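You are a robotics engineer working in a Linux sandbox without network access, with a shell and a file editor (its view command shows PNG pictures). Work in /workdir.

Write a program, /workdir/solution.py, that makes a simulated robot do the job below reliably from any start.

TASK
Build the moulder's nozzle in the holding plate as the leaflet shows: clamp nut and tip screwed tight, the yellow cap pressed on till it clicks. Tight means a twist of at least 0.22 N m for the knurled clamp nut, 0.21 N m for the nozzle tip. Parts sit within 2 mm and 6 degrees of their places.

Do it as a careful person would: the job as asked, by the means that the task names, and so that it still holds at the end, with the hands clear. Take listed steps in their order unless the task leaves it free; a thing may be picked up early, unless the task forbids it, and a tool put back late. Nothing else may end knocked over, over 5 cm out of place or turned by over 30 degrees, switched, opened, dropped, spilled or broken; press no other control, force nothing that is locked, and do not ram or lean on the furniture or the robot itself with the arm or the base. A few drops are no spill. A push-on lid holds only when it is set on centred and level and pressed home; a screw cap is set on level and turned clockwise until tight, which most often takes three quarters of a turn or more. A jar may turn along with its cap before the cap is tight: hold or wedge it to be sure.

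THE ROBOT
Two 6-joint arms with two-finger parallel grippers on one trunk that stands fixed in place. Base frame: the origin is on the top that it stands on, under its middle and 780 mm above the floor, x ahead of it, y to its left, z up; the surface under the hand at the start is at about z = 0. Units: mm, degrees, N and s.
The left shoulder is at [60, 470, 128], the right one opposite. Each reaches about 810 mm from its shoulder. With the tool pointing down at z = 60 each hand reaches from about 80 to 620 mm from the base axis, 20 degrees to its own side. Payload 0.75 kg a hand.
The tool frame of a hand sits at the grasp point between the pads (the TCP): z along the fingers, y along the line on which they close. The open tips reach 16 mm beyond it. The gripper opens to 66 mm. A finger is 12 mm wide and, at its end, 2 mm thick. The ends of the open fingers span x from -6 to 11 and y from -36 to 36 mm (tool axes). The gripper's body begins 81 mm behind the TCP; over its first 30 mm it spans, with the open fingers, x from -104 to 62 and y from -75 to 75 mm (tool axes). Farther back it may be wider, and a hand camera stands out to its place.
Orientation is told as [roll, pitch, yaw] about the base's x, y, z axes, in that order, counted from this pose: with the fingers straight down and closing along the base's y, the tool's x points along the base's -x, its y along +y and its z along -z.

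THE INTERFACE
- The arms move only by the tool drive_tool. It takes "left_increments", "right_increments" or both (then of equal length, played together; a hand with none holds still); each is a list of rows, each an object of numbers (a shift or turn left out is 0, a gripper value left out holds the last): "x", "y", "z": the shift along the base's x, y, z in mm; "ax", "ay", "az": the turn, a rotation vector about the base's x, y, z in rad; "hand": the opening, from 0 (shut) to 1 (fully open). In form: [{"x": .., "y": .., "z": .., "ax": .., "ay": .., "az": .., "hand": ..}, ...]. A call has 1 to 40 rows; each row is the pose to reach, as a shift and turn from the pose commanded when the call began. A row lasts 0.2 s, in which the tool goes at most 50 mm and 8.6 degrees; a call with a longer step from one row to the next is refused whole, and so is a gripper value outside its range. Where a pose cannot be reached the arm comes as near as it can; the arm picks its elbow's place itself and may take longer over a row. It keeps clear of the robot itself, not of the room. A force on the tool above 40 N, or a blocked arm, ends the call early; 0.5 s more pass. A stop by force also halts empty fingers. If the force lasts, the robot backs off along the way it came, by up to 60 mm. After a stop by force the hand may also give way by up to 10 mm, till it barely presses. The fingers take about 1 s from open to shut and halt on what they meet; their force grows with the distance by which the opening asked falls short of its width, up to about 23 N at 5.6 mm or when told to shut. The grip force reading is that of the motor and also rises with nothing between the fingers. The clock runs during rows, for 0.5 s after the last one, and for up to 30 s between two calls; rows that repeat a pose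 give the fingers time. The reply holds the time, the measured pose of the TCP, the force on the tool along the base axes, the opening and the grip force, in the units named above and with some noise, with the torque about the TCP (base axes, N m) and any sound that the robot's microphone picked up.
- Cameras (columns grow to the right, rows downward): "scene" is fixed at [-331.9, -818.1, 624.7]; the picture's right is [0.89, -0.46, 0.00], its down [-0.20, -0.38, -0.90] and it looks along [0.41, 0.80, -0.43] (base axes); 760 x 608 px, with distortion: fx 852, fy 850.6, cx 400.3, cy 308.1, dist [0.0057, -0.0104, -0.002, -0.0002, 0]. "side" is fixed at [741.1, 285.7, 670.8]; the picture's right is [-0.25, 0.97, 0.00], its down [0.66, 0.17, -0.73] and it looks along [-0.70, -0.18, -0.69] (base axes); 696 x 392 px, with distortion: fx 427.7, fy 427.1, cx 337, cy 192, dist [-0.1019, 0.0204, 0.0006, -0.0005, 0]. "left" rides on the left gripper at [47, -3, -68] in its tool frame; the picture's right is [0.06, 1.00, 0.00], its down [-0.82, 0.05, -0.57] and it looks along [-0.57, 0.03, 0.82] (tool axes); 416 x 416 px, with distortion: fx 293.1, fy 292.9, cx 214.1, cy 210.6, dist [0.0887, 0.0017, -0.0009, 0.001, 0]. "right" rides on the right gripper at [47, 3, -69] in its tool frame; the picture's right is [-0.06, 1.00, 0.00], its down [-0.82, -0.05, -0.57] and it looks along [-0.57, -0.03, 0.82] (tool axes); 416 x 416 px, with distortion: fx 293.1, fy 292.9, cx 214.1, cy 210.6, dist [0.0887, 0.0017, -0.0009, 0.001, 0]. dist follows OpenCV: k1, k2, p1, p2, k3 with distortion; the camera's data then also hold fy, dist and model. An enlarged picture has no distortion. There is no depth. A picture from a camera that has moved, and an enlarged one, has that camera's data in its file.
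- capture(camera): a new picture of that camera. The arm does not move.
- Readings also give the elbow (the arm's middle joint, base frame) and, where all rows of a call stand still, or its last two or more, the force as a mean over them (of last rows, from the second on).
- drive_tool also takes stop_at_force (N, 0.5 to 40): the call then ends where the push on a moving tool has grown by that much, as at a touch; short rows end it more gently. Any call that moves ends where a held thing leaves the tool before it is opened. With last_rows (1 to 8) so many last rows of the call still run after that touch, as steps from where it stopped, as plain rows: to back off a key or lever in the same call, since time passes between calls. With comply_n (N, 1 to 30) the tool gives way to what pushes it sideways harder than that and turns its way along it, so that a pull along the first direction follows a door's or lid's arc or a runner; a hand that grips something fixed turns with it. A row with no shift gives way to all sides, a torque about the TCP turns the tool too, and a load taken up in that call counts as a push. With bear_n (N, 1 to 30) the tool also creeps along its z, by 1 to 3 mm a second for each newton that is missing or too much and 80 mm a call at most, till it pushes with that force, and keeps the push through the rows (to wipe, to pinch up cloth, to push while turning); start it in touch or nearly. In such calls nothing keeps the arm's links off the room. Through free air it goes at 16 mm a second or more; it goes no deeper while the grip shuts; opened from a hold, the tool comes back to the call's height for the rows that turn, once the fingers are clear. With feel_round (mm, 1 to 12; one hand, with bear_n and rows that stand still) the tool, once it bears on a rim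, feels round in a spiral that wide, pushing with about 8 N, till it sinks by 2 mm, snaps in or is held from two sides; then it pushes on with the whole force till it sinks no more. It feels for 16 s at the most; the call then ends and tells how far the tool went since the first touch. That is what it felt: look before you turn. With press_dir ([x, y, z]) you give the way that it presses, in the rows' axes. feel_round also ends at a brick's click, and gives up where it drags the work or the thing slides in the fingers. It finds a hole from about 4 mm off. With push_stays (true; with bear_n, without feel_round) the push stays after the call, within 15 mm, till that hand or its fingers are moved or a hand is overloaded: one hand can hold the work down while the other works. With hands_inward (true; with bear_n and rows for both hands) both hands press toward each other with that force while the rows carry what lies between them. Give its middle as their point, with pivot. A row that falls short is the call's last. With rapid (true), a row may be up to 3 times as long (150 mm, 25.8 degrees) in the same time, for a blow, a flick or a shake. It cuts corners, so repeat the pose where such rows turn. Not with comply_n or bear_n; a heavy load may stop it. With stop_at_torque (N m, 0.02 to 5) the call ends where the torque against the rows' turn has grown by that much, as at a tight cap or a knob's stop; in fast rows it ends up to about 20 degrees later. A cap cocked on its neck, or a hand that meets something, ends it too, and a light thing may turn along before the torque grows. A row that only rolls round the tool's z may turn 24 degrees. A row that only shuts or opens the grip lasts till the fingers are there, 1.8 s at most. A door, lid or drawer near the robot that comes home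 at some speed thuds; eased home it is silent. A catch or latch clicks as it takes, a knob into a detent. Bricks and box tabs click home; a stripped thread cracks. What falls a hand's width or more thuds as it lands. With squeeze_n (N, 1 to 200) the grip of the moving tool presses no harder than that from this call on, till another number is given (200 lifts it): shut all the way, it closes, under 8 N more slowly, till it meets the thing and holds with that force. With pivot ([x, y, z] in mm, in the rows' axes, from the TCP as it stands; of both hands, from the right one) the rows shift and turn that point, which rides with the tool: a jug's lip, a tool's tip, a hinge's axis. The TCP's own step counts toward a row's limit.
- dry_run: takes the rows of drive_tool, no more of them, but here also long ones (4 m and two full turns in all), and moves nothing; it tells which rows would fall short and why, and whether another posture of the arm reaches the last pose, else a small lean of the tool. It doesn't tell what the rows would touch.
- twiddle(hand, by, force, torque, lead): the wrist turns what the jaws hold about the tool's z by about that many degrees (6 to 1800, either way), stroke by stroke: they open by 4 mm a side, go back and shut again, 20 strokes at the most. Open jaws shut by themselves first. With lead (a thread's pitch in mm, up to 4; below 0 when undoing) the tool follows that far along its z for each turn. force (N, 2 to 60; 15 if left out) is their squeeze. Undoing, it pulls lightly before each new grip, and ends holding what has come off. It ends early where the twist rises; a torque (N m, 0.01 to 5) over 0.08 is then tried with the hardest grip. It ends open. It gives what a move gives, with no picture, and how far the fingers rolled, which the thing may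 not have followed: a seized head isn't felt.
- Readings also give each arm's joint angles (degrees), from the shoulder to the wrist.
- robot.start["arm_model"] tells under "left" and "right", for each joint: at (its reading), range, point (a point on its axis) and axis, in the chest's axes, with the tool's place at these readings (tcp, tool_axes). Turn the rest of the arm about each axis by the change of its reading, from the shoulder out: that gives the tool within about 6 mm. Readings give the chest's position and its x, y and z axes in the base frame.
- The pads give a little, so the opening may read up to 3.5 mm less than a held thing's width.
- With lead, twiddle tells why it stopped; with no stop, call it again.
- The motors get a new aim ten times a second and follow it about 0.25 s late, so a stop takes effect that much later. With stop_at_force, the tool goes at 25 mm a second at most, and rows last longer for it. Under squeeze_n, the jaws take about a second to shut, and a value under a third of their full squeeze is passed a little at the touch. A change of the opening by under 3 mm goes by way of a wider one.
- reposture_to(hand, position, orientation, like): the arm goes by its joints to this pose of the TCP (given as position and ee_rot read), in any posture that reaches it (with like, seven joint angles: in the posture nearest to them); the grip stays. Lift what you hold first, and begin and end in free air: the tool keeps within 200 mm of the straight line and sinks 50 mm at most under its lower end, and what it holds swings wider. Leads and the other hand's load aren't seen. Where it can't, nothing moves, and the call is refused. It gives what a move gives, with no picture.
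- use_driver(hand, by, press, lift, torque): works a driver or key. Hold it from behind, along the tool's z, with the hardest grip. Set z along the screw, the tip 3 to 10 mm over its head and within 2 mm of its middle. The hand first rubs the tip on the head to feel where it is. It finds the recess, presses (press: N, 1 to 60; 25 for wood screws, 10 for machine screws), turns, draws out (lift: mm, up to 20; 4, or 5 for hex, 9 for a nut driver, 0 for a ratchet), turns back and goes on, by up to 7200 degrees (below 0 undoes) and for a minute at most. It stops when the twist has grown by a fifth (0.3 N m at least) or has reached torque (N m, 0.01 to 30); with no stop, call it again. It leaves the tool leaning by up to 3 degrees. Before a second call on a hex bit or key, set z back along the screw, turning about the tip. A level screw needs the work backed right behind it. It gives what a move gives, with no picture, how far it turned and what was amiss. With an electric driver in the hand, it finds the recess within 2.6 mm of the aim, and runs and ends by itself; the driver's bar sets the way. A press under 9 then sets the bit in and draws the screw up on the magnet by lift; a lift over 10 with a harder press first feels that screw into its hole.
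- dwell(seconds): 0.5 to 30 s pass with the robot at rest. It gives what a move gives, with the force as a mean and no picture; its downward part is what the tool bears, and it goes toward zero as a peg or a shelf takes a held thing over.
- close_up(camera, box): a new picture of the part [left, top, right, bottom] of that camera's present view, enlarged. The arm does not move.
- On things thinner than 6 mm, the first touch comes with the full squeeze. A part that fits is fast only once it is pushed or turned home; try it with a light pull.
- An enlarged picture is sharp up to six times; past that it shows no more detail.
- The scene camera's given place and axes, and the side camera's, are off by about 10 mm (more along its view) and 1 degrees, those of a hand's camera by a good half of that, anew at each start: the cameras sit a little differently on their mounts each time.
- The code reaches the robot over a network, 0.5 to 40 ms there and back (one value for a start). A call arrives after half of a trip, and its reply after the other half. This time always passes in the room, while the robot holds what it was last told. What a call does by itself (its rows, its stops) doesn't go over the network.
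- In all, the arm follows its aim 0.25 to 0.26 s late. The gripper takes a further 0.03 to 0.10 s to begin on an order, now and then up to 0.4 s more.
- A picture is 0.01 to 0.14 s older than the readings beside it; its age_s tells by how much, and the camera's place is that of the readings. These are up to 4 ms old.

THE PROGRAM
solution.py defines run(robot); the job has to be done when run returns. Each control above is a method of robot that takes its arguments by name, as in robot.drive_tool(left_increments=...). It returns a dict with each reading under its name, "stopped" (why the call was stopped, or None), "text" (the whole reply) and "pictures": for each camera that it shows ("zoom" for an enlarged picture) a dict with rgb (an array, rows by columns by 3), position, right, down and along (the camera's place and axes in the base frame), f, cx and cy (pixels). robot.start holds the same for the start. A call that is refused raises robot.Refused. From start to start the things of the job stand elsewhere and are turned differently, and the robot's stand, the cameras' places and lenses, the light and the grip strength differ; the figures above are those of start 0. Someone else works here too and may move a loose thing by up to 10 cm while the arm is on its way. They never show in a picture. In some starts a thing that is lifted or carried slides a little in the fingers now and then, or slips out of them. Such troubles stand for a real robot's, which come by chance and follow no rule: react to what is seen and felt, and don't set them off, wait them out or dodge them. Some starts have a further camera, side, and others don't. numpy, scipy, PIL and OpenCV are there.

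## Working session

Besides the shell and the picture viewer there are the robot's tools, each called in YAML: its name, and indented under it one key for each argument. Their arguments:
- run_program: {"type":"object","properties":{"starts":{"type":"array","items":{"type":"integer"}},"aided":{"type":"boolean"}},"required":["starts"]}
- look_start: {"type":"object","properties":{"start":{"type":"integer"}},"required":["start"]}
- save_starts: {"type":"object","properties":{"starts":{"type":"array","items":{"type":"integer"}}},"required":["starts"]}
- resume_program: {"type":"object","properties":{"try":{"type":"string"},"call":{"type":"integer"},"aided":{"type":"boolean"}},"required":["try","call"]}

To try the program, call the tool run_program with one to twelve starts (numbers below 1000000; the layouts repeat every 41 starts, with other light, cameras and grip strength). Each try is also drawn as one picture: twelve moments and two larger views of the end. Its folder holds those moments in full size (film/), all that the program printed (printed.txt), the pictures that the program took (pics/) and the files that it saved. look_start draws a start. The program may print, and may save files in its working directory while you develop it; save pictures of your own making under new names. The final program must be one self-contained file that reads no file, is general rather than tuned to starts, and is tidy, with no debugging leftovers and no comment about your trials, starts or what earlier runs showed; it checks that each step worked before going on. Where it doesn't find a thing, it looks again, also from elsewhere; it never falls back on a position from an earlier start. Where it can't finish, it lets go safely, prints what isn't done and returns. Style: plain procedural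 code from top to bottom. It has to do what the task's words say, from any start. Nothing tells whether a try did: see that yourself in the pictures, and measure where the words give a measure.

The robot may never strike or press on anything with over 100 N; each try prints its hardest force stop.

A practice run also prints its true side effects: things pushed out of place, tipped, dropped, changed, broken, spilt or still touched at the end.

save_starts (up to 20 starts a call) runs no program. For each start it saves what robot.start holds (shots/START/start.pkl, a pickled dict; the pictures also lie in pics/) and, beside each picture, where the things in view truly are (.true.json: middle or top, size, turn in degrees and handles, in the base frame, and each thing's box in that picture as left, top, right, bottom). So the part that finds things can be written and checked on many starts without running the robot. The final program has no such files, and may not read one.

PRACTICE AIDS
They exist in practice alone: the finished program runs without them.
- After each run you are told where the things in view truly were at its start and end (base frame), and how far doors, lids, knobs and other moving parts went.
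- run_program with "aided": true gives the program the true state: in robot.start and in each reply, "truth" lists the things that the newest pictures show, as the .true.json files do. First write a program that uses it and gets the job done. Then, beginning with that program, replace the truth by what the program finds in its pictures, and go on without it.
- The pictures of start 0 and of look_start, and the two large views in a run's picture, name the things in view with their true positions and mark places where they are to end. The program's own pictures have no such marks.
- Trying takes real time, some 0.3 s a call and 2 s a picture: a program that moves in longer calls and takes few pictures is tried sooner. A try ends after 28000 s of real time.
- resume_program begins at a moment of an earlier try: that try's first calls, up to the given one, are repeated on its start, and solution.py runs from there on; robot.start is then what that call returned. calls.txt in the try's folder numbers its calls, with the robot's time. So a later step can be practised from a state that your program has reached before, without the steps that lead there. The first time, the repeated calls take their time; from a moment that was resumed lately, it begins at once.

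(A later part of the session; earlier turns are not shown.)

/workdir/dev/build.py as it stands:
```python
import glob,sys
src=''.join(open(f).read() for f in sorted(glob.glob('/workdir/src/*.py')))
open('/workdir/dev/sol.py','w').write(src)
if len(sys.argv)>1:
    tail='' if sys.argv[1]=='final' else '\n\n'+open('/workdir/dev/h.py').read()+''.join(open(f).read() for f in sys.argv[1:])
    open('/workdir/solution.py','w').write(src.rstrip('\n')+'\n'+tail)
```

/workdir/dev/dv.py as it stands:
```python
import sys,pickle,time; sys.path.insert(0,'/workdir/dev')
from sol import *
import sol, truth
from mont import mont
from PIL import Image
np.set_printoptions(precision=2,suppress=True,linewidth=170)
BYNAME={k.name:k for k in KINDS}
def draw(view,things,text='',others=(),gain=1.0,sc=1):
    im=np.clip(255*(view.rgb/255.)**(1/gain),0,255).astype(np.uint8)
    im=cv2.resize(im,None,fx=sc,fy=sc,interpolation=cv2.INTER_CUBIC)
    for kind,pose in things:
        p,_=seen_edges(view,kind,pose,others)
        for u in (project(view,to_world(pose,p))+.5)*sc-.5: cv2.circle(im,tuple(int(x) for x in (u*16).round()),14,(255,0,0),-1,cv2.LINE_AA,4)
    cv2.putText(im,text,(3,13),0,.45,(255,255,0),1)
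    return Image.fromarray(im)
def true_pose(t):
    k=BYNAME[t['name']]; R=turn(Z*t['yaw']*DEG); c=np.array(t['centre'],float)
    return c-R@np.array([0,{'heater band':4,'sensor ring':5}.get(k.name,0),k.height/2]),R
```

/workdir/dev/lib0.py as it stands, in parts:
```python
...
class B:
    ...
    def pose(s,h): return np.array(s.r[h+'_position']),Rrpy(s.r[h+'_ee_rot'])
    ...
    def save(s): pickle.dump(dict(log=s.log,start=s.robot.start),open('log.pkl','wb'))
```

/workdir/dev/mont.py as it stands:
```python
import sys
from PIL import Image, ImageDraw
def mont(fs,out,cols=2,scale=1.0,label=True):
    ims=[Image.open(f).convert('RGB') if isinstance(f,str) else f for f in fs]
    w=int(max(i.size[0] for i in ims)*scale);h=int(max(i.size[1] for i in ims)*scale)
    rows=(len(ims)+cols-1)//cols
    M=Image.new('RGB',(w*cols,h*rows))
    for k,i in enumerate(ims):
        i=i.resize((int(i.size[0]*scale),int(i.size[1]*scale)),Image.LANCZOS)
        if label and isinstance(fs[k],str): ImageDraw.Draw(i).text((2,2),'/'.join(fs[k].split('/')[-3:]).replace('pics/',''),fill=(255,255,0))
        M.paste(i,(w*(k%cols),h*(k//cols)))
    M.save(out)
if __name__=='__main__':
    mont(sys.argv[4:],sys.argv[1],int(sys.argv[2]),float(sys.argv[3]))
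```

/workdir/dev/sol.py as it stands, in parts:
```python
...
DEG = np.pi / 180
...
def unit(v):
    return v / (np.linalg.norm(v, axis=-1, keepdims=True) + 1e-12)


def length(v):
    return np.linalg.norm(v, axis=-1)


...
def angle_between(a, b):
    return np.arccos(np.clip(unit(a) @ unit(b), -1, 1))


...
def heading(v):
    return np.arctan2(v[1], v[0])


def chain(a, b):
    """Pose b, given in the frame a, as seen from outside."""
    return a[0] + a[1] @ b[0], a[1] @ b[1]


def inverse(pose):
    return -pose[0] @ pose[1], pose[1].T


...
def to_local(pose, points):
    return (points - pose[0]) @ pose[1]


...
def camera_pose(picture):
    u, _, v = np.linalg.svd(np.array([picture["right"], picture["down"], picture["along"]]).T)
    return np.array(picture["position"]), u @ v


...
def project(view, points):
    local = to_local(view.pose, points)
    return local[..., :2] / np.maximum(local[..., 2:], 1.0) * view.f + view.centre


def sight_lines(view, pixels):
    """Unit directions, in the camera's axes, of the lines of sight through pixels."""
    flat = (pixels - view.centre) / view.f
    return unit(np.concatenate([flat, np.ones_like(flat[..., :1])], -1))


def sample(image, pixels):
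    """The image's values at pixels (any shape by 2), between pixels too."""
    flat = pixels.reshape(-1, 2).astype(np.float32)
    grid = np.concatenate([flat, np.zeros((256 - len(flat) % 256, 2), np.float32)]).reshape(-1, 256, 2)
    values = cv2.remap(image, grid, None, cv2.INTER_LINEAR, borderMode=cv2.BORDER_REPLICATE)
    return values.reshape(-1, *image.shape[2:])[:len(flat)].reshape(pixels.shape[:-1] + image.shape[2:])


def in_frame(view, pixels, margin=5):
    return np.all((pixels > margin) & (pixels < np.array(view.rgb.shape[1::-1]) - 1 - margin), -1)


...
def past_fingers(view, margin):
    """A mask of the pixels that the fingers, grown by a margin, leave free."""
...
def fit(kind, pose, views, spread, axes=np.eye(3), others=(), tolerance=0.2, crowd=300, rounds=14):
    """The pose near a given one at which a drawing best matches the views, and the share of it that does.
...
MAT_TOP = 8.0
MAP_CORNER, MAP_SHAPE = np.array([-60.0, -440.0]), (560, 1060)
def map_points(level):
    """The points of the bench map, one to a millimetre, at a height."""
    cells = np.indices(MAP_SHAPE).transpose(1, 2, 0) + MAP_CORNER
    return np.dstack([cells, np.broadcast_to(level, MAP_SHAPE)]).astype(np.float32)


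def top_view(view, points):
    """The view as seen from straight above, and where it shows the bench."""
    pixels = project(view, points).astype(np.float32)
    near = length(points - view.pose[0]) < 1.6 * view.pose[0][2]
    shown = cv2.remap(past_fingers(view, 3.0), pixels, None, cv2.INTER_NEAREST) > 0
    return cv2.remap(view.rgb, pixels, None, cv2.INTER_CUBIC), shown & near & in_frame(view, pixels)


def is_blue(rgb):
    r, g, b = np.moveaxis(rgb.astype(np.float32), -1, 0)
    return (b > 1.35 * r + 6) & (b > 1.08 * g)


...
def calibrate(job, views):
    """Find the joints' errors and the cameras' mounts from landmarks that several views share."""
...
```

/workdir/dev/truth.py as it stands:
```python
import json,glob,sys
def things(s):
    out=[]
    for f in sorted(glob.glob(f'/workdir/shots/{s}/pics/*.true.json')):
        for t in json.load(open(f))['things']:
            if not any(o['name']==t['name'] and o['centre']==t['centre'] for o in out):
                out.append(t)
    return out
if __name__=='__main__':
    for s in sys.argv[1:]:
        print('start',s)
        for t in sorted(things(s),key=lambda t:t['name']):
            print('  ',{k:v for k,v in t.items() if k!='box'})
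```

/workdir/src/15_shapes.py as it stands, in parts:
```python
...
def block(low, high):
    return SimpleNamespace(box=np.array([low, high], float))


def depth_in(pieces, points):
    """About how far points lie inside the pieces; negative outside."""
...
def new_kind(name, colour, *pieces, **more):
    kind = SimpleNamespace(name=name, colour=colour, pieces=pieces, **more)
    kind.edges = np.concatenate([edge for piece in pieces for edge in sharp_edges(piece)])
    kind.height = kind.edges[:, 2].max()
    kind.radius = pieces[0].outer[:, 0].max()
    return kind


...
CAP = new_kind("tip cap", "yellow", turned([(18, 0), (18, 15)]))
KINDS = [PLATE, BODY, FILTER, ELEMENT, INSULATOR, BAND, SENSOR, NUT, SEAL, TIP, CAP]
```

View /workdir/dev/m2.png

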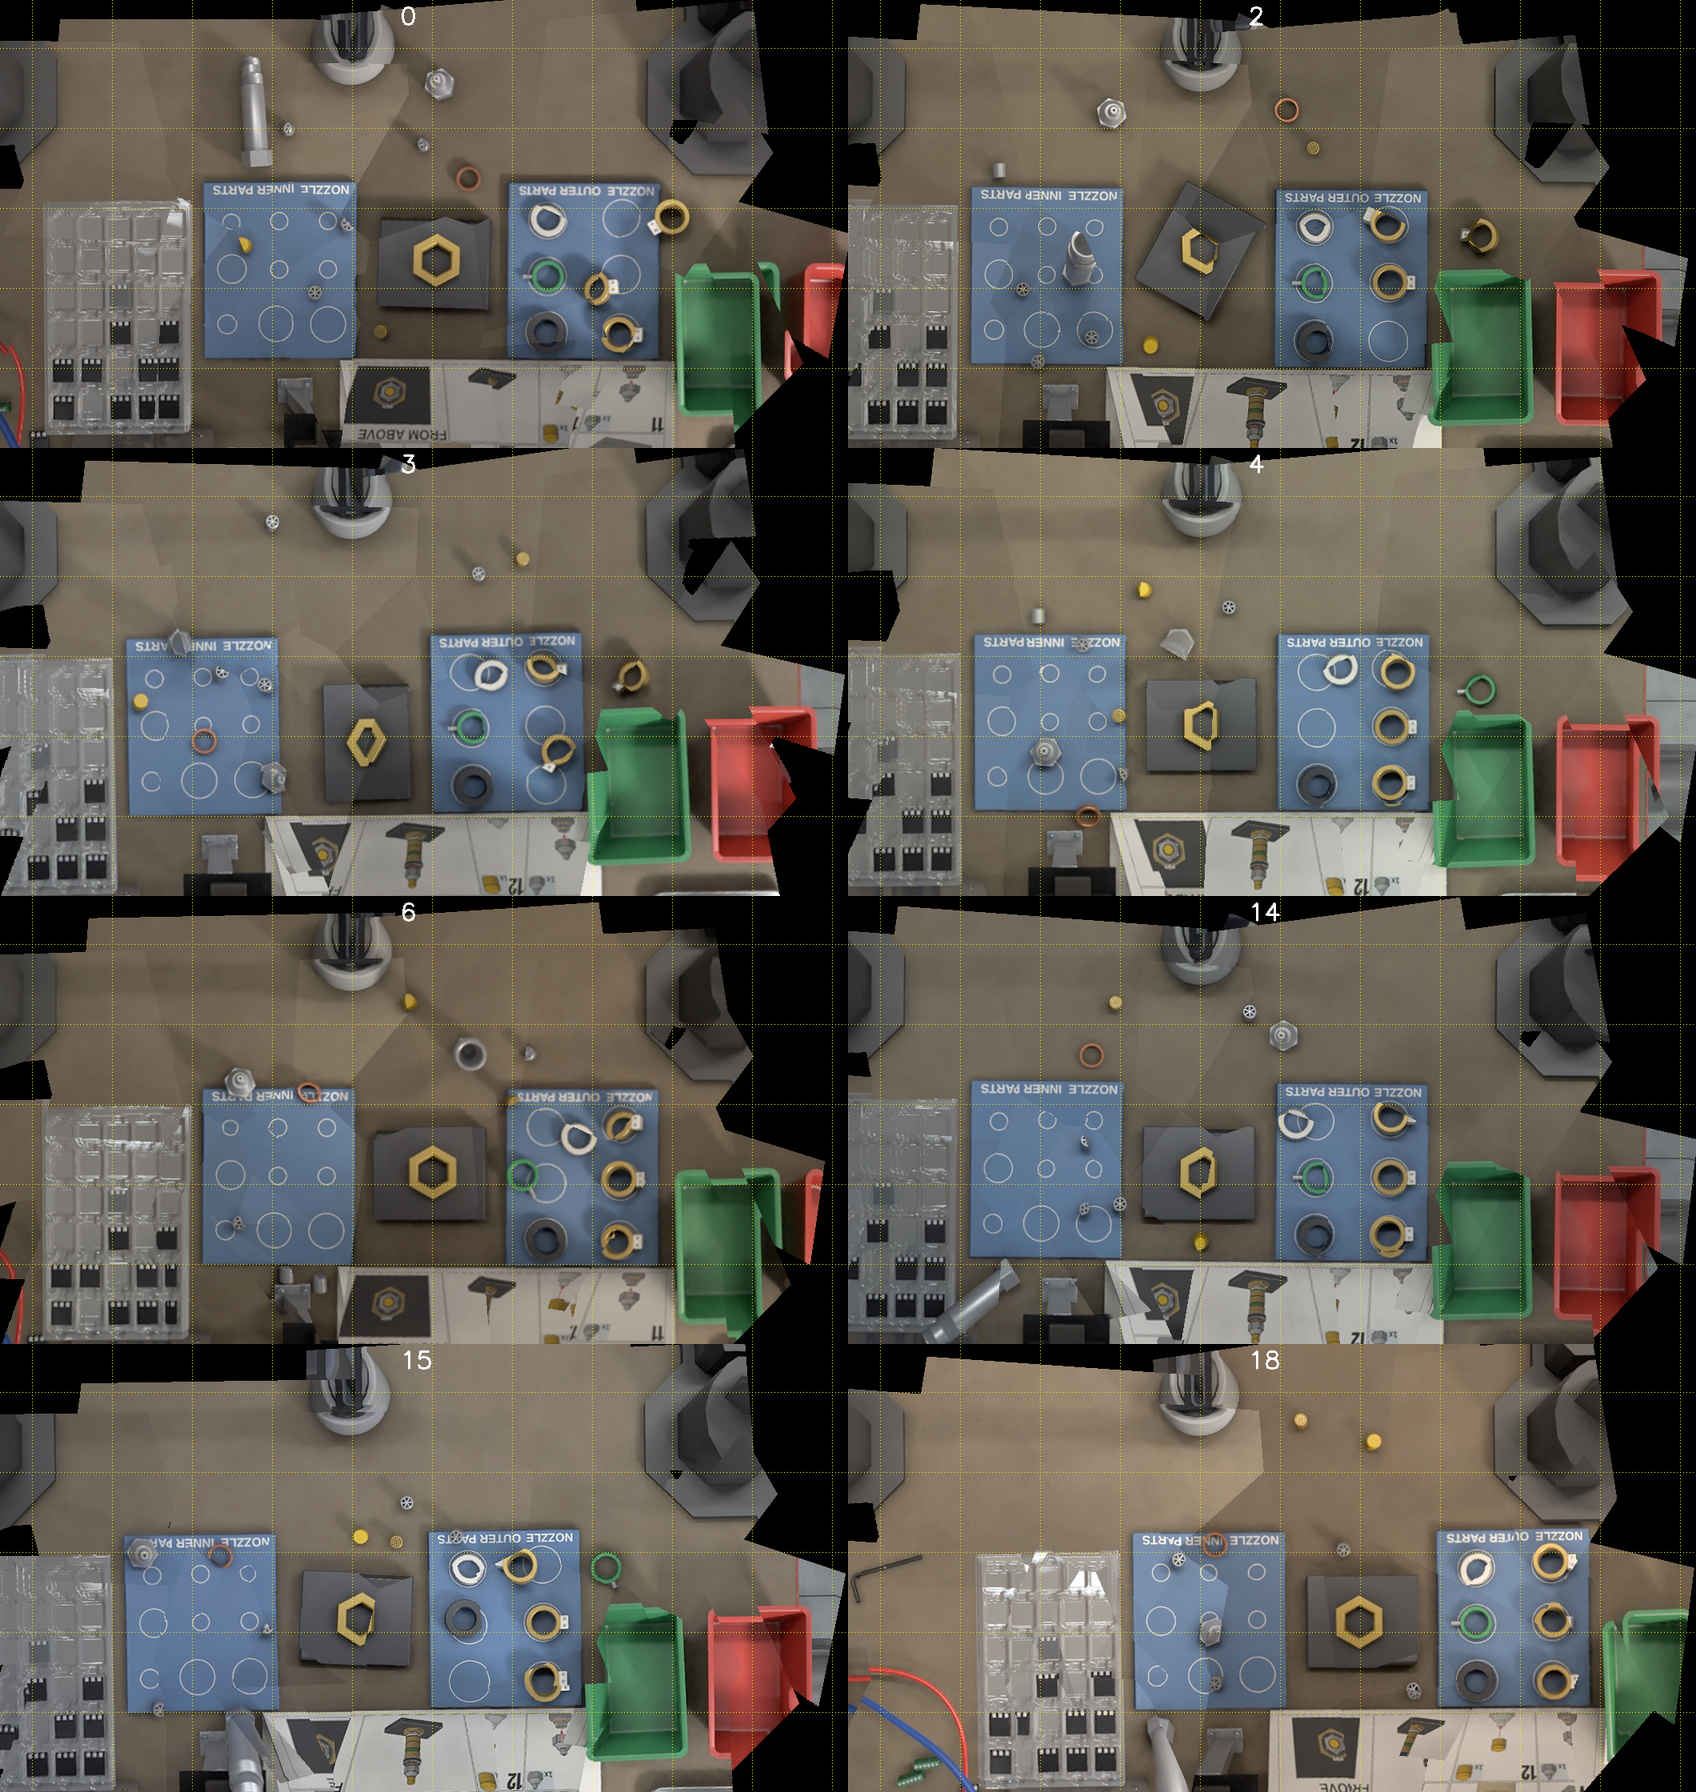

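```bash
cd /workdir && python3 - <<'EOF'
s=open('src/15_shapes.py').read()
s=s.replace("    kind.radius = pieces[0].outer[:, 0].max()\n","    kind.radius = pieces[0].outer[:, 0].max() if pieces[0].box is None else 0\n")
s=s.replace("KINDS = [",'MATS = new_kind("mats", "blue", block((0, -284, 0), (218, -100.5, 8)), block((0, 96.5, 0), (218, 284, 8)))\nKINDS = [')
open('src/15_shapes.py','w').write(s)
open('src/40_finding.py','w').write('''# ---------------------------------------------------------------- finding things


def find_mats(views):
    """The pose of the two blue mats, which the bench's furniture is laid out by."""
    points, votes = map_points(MAT_TOP), np.zeros(MAP_SHAPE, np.float32)
    for view in views:
        rgb, shown = top_view(view, points)
        votes += shown * (is_blue(rgb) - 0.5)
    corner = np.array([-20, -304, 4])
    pattern = depth_in(MATS.pieces, np.indices((258, 608, 1)).transpose(1, 2, 3, 0)[:, :, 0] + corner) > 0
    at = cv2.minMaxLoc(cv2.matchTemplate(np.sign(votes), np.float32(pattern - 0.5), cv2.TM_CCORR))[3]
    guess = np.r_[MAP_CORNER + at[::-1] - corner[:2], 0], np.eye(3)
    return fit(MATS, guess, views, (3, 3, 0, 0, 0, 1), tolerance=0.6, crowd=100, rounds=8)


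''')
EOF
cd dev && python3 build.py && cat > c7.py <<'EOF'
from dv import *
for s in (0,2,3,4,6,14,15,16,18,19,30,36):
    arms,views=pickle.load(open(f'/workdir/runs/010_start{s}/survey.pkl','rb'))
    for a in arms: a.given_mount=a.mount
    for v in views: v.distances=None
    job=SimpleNamespace(arms=arms); calibrate(job,views); t=time.time()
    st,sh=find_mats(views); print(s,st[0],round(heading(st[1][:,0])/DEG,2),round(sh,2),round(time.time()-t,1),job.cal[1].sum())
    for v in views: v.distances=None
    pickle.dump((arms,views,st),open(f'/workdir/runs/010_start{s}/cal.pkl','wb'))
EOF
python3 c7.py; cat > c8.py <<'EOF'
from dv import *
pts=[];col=[]
sift=cv2.SIFT_create(contrastThreshold=.01,enable_precise_upscale=True)
V=[]
for s in (0,2,3,4,16,18,19,30,36):
    arms,views,st=pickle.load(open(f'/workdir/runs/010_start{s}/cal.pkl','rb'))
    for v in views:
        v.mask=past_fingers(v,2); v.pose=chain(inverse(st),v.pose); v.tool=chain(inverse(st),v.tool); v.s=s; V.append(v)
pickle.dump(V,open('stviews.pkl','wb'))
for v in V:
    k,v.d=sift.detectAndCompute(cv2.cvtColor(np.uint8(255*(v.rgb/255)**.6),cv2.COLOR_RGB2GRAY),v.mask); v.px=np.array([x.pt for x in k]); v.l=sight_lines(v,v.px)@v.pose[1].T
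for a,b in combinations(V,2):
    B=b.pose[0]-a.pose[0]
    if not 50<length(B)<220: continue
    D=cv2.BFMatcher().knnMatch(a.d,b.d,2); m=np.array([(x.queryIdx,x.trainIdx) for x,y in D if x.distance<.7*y.distance])
    if len(m)<5: continue
    la,lb=a.l[m[:,0]],b.l[m[:,1]]; n=np.cross(la,lb); gap=abs(unit(n)@B); t=np.sum(np.cross(B,lb)*n,1)/np.sum(n*n,1)
    ok=(gap<.7)&(t>60)&(t<450)&(length(n)>.2); pts+=list(a.pose[0]+la[ok]*t[ok,None])
P=np.array(pts); np.save('cloud.npy',P); print(len(P))
L=P[(P[:,0]>222)&(P[:,1]>-90)&(P[:,1]<270)&(P[:,2]>12)]
r=least_squares(lambda x:L[:,0]-x[0]-x[1]*L[:,2],[220,.5],loss='cauchy'); print(r.x,np.degrees(np.arctan(r.x[1])),len(L),np.median(abs(r.fun)))
EOF
python3 c8.py
```

```text
0 [170.42  98.85   0.  ] -0.0 0.61 2.2 684
2 [176.68  -1.04   0.  ] -0.36 0.54 2.2 408
3 [176.12   1.15   0.  ] 0.95 0.53 2.1 662
4 [172.81   1.64  -0.  ] 0.09 0.57 2.3 471
6 [181.24  97.56   0.  ] -0.15 0.51 2.4 404
14 [173.01  -2.17   0.  ] -0.47 0.5 2.2 611
15 [176.24  -1.32  -0.  ] 0.86 0.57 2.2 580
16 [170.2   -2.91   0.  ] -0.68 0.53 2.6 666
18 [174.28 199.53   0.  ] 0.57 0.61 2.4 302
19 [175.28   0.58   0.  ] 0.15 0.56 2.5 621
30 [174.51   4.58  -0.  ] 0.17 0.56 2.6 650
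36 [174.53 199.01   0.  ] 0.54 0.63 2.3 702
27942
[219.24   0.57] 29.753952945198 3958 1.5761991050627913
```

```bash
cd /workdir/dev && cat > c9.py <<'EOF'
from dv import *
V=pickle.load(open('stviews.pkl','rb'))
exec(open('boxes.py').read())
def wire(v,im,sc):
    for i,(lo,hi) in enumerate(BOX):
        C=np.array(list(product(*np.array([lo,hi],float).T)))
        for a,b in combinations(C,2):
            if np.count_nonzero(a-b)==1:
                p=np.linspace(a,b,20); p=p[to_local(v.pose,p)[:,2]>20]
                if len(p)>1: cv2.polylines(im,[((project(v,p)+.5)*sc).astype(np.int32)],False,[(255,0,0),(0,255,0),(255,255,0),(0,255,255),(255,0,255)][i%5],1,cv2.LINE_AA)
T=np.array(eval(sys.argv[1]),float); w=int(sys.argv[2]); n=int(sys.argv[3])
C=[v for v in V if in_frame(v,project(v,T),30) and sample(v.mask,project(v,T))>0 and length(v.pose[0]-T)<480]
ch=[min(C,key=lambda v:length(v.pose[0]-T))]
while len(ch)<n: ch.append(max(C,key=lambda v:min(angle_between(v.pose[0]-T,c.pose[0]-T) for c in ch)))
ims=[]
for v in ch:
    sc=3; im=cv2.resize(np.uint8(255*(v.rgb/255)**.55),None,fx=sc,fy=sc,interpolation=cv2.INTER_CUBIC); wire(v,im,sc)
    h=int(min(208,w*v.f/to_local(v.pose,T)[2])); c=np.clip(project(v,T),h,416-h).astype(int)
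    im=cv2.resize(im[(c[1]-h)*sc:(c[1]+h)*sc,(c[0]-h)*sc:(c[0]+h)*sc],(520,520),interpolation=cv2.INTER_AREA); cv2.putText(im,str(v.pose[0].round()),(3,15),0,.5,(255,255,255),1); ims.append(Image.fromarray(im))
mont(ims,'m2.png',3,1)
EOF
cat > boxes.py <<'EOF'
BOX=[((245,-194,0),(282,-150,4)),((248,-184,0),(254,-160,80)),((250,-210,70),(330,-135,165)),((26,-478,0),(300,-304,35)),((305,-560,0),(500,-225,30)),((112,298,0),(280,412,75))]
EOF
python3 c9.py "(270,-190,50)" 120 6
```

```text
(no output)
```

View /workdir/dev/m2.png

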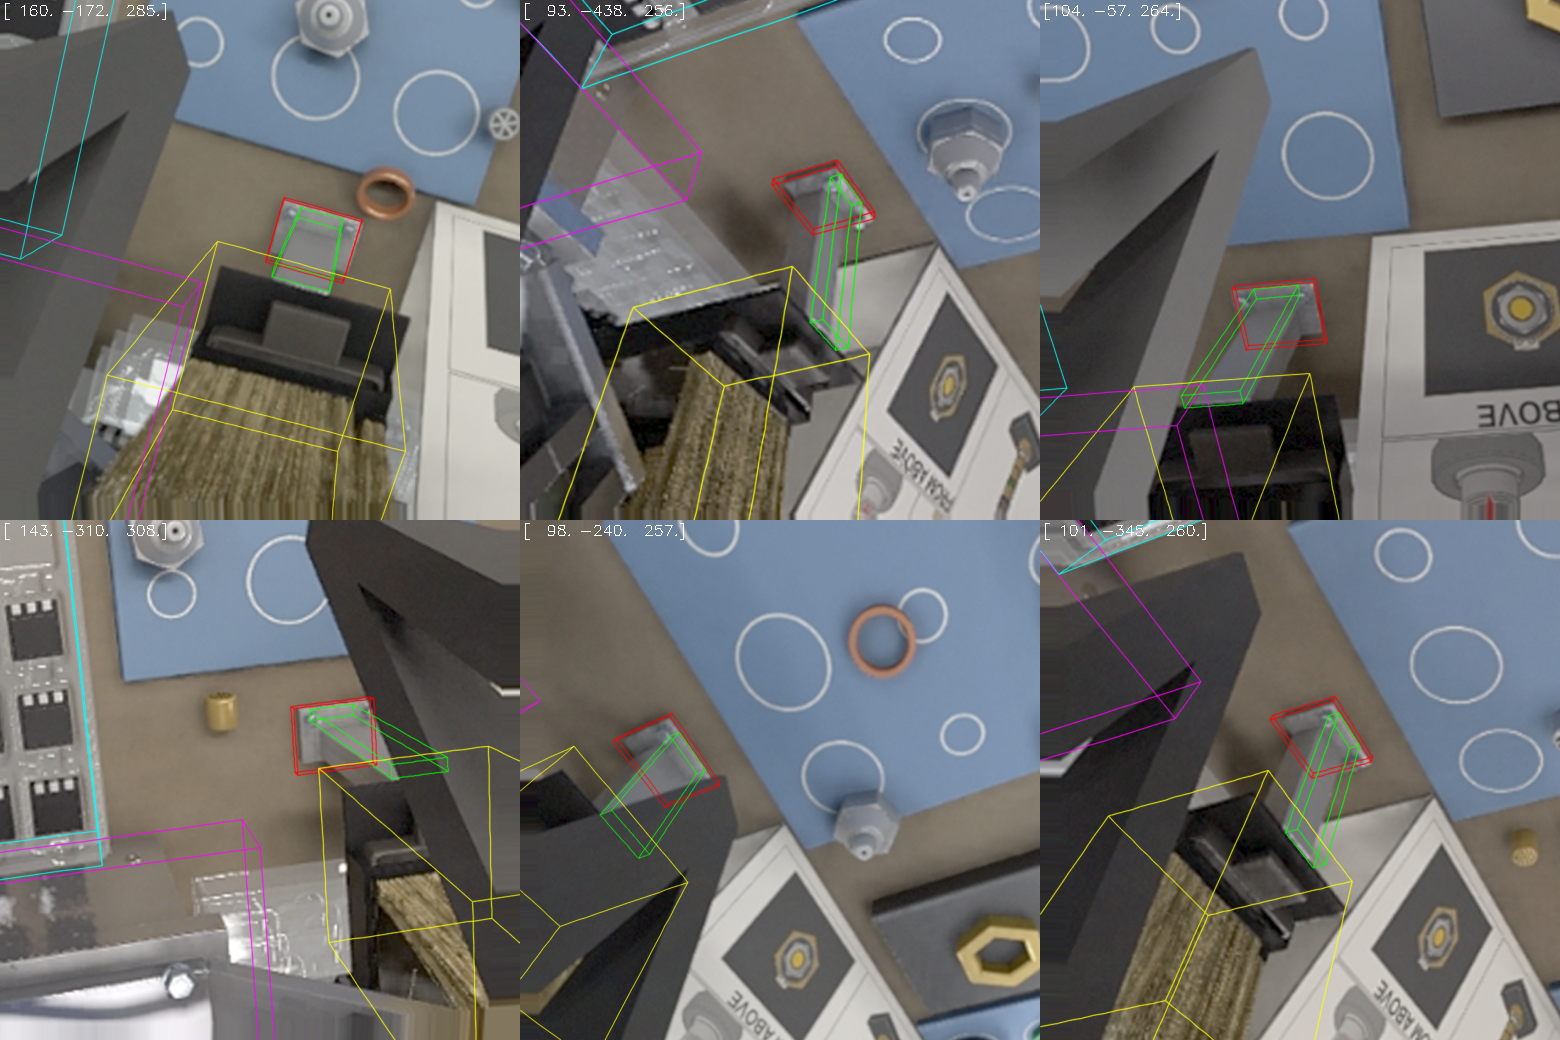

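```bash
cd /workdir/dev && cat > boxes.py <<'EOF'
BOX=[((245,-194,0),(282,-150,4)),((251,-184,0),(277,-158,80)),((256,-215,70),(350,-125,165)),((26,-482,0),(300,-302,35)),((325,-560,0),(500,-215,130)),((106,296,0),(272,406,66)),((106,426,0),(272,536,66))]
EOF
python3 c9.py "(150,340,40)" 130 3 && cp m2.png a.png && python3 - <<'EOF'
from dv import *
from scipy.spatial import cKDTree
P=np.load('cloud.npy'); P=P[np.array([len(x) for x in cKDTree(P).query_ball_point(P,6)])>=3]
exec(open('boxes.py').read())
im=np.zeros((560,1560,3),np.uint8); k=1.1
for p in P[np.argsort(P[:,2])]:
    c=cv2.applyColorMap(np.uint8([[np.clip(p[2]*1.3,0,255)]]),cv2.COLORMAP_JET)[0,0][::-1]
    cv2.circle(im,(int((p[1]+560)*k),int((p[0]+40)*k)),2,tuple(map(int,c)),-1)
for lo,hi in BOX: cv2.rectangle(im,(int((lo[1]+560)*k),int((lo[0]+40)*k)),(int((hi[1]+560)*k),int((hi[0]+40)*k)),(255,255,255),1)
for z in range(0,200,20): cv2.putText(im,str(z),(1400,30+z*2),0,.6,tuple(map(int,cv2.applyColorMap(np.uint8([[z*1.3]]),cv2.COLORMAP_JET)[0,0][::-1])),2)
Image.fromarray(np.vstack([np.array(Image.open('a.png')),im])).save('m2.png')
for nm,m in (('brush',(P[:,1]>-220)&(P[:,1]<-120)),('machine',P[:,1]<-225)):
    print(nm,[(z,round(np.percentile(P[m&(P[:,2]>z)&(P[:,2]<z+20)&(P[:,0]>230),0],3))) for z in range(40,220,20) if (m&(P[:,2]>z)&(P[:,2]<z+20)&(P[:,0]>230)).sum()>2])
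EOF
```

```text
brush [(80, 262)]
machine [(80, 294)]
```

View /workdir/dev/m2.png

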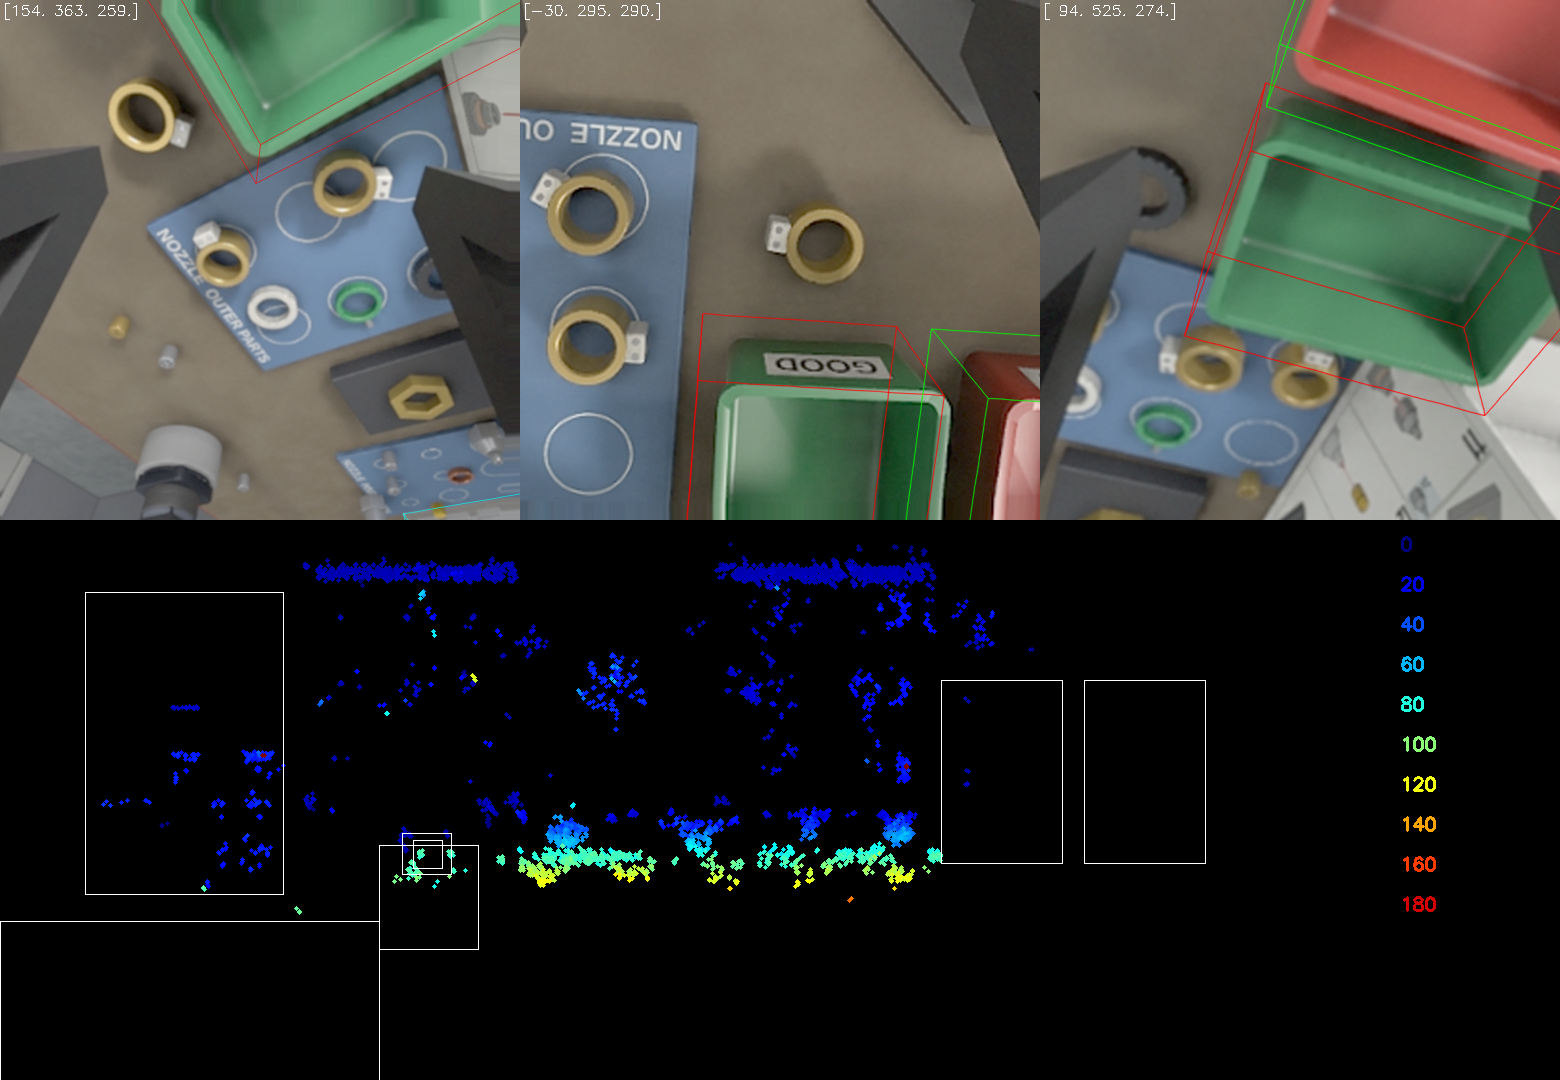

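```bash
cd /workdir && python3 dev/mont.py dev/m2.png 4 0.62 runs/009_start{14,15,17,18}/pics/002_right.png runs/009_start{14,15,17,18}/pics/015_zoom.png; for s in 14 15 17 18 0 11 12 28 33; do python3 dev/truth.py $s | grep body | cut -c28-; done; cd dev; python3 - <<'EOF'
from dv import *
import json
ims=[]
exec(open('boxes.py').read())
for s in range(41):
    T=truth.things(s); y=[t for t in T if t['name']=='holding plate'][0]['centre'][1]; sh=round(y/100)*100
    p=json.load(open(f'../shots/{s}/pics/000_scene.json')); v=SimpleNamespace(pose=camera_pose(p),f=p['f'],centre=np.array([p['cx'],p['cy']]))
    c=project(v,np.array([480,-230+sh,100.])); 
    if 110<c[0]<650 and 110<c[1]<500: 
        im=Image.open(f'../shots/{s}/pics/000_scene.png').convert('RGB').crop((c[0]-130,c[1]-130,c[0]+130,c[1]+130)).resize((470,470),Image.BICUBIC).point(lambda x:255*(x/255)**.6); ims.append((heading(v.pose[0]-[480,-230+sh,0])%6.283,im))
ims.sort(key=lambda x:x[0]); print(len(ims)); mont([ims[i][1] for i in np.linspace(0,len(ims)-1,4).astype(int)],'a.png',4,1)
a,b=Image.open('m2.png'),Image.open('a.png'); M=Image.new('RGB',(max(a.width,b.width),a.height+b.height)); M.paste(a,(0,0)); M.paste(b,(0,a.height)); M.save('m2.png')
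EOF
```

```text
'centre': [436.0, -280.0, 38.0], 'size': [32.0, 37.0, 128.0], 'yaw': -148.0, 'tilt': 71, 'foot_top_z': [-1.0, 76.0]}
'centre': [414.0, -146.0, 69.0], 'size': [32.0, 37.0, 128.0], 'yaw': 89.0, 'tilt': 12, 'foot_top_z': [2.0, 135.0]}
'centre': [435.0, -190.0, 33.0], 'size': [32.0, 37.0, 128.0], 'yaw': -153.0, 'tilt': 73, 'foot_top_z': [-8.0, 75.0]}
'centre': [445.0, -64.0, 61.0], 'size': [32.0, 37.0, 128.0], 'yaw': 172.0, 'tilt': 37, 'foot_top_z': [-1.0, 123.0]}
'centre': [87.0, -123.0, 15.0], 'size': [32.0, 37.0, 128.0], 'yaw': 94.0, 'tilt': 91, 'foot_top_z': [-11.0, 40.0]}
'centre': [89.0, -119.0, 15.0], 'size': [32.0, 37.0, 128.0], 'yaw': -107.0, 'tilt': 91, 'foot_top_z': [-11.0, 40.0]}
'centre': [95.0, -190.0, 15.0], 'size': [32.0, 37.0, 128.0], 'yaw': 93.0, 'tilt': 91, 'foot_top_z': [-11.0, 40.0]}
'centre': [80.0, 93.0, 15.0], 'size': [32.0, 37.0, 128.0], 'yaw': 5.0, 'tilt': 91, 'foot_top_z': [-3.0, 32.0]}
'centre': [78.0, -218.0, 15.0], 'size': [32.0, 37.0, 128.0], 'yaw': -77.0, 'tilt': 91, 'foot_top_z': [-11.0, 40.0]}
12
```

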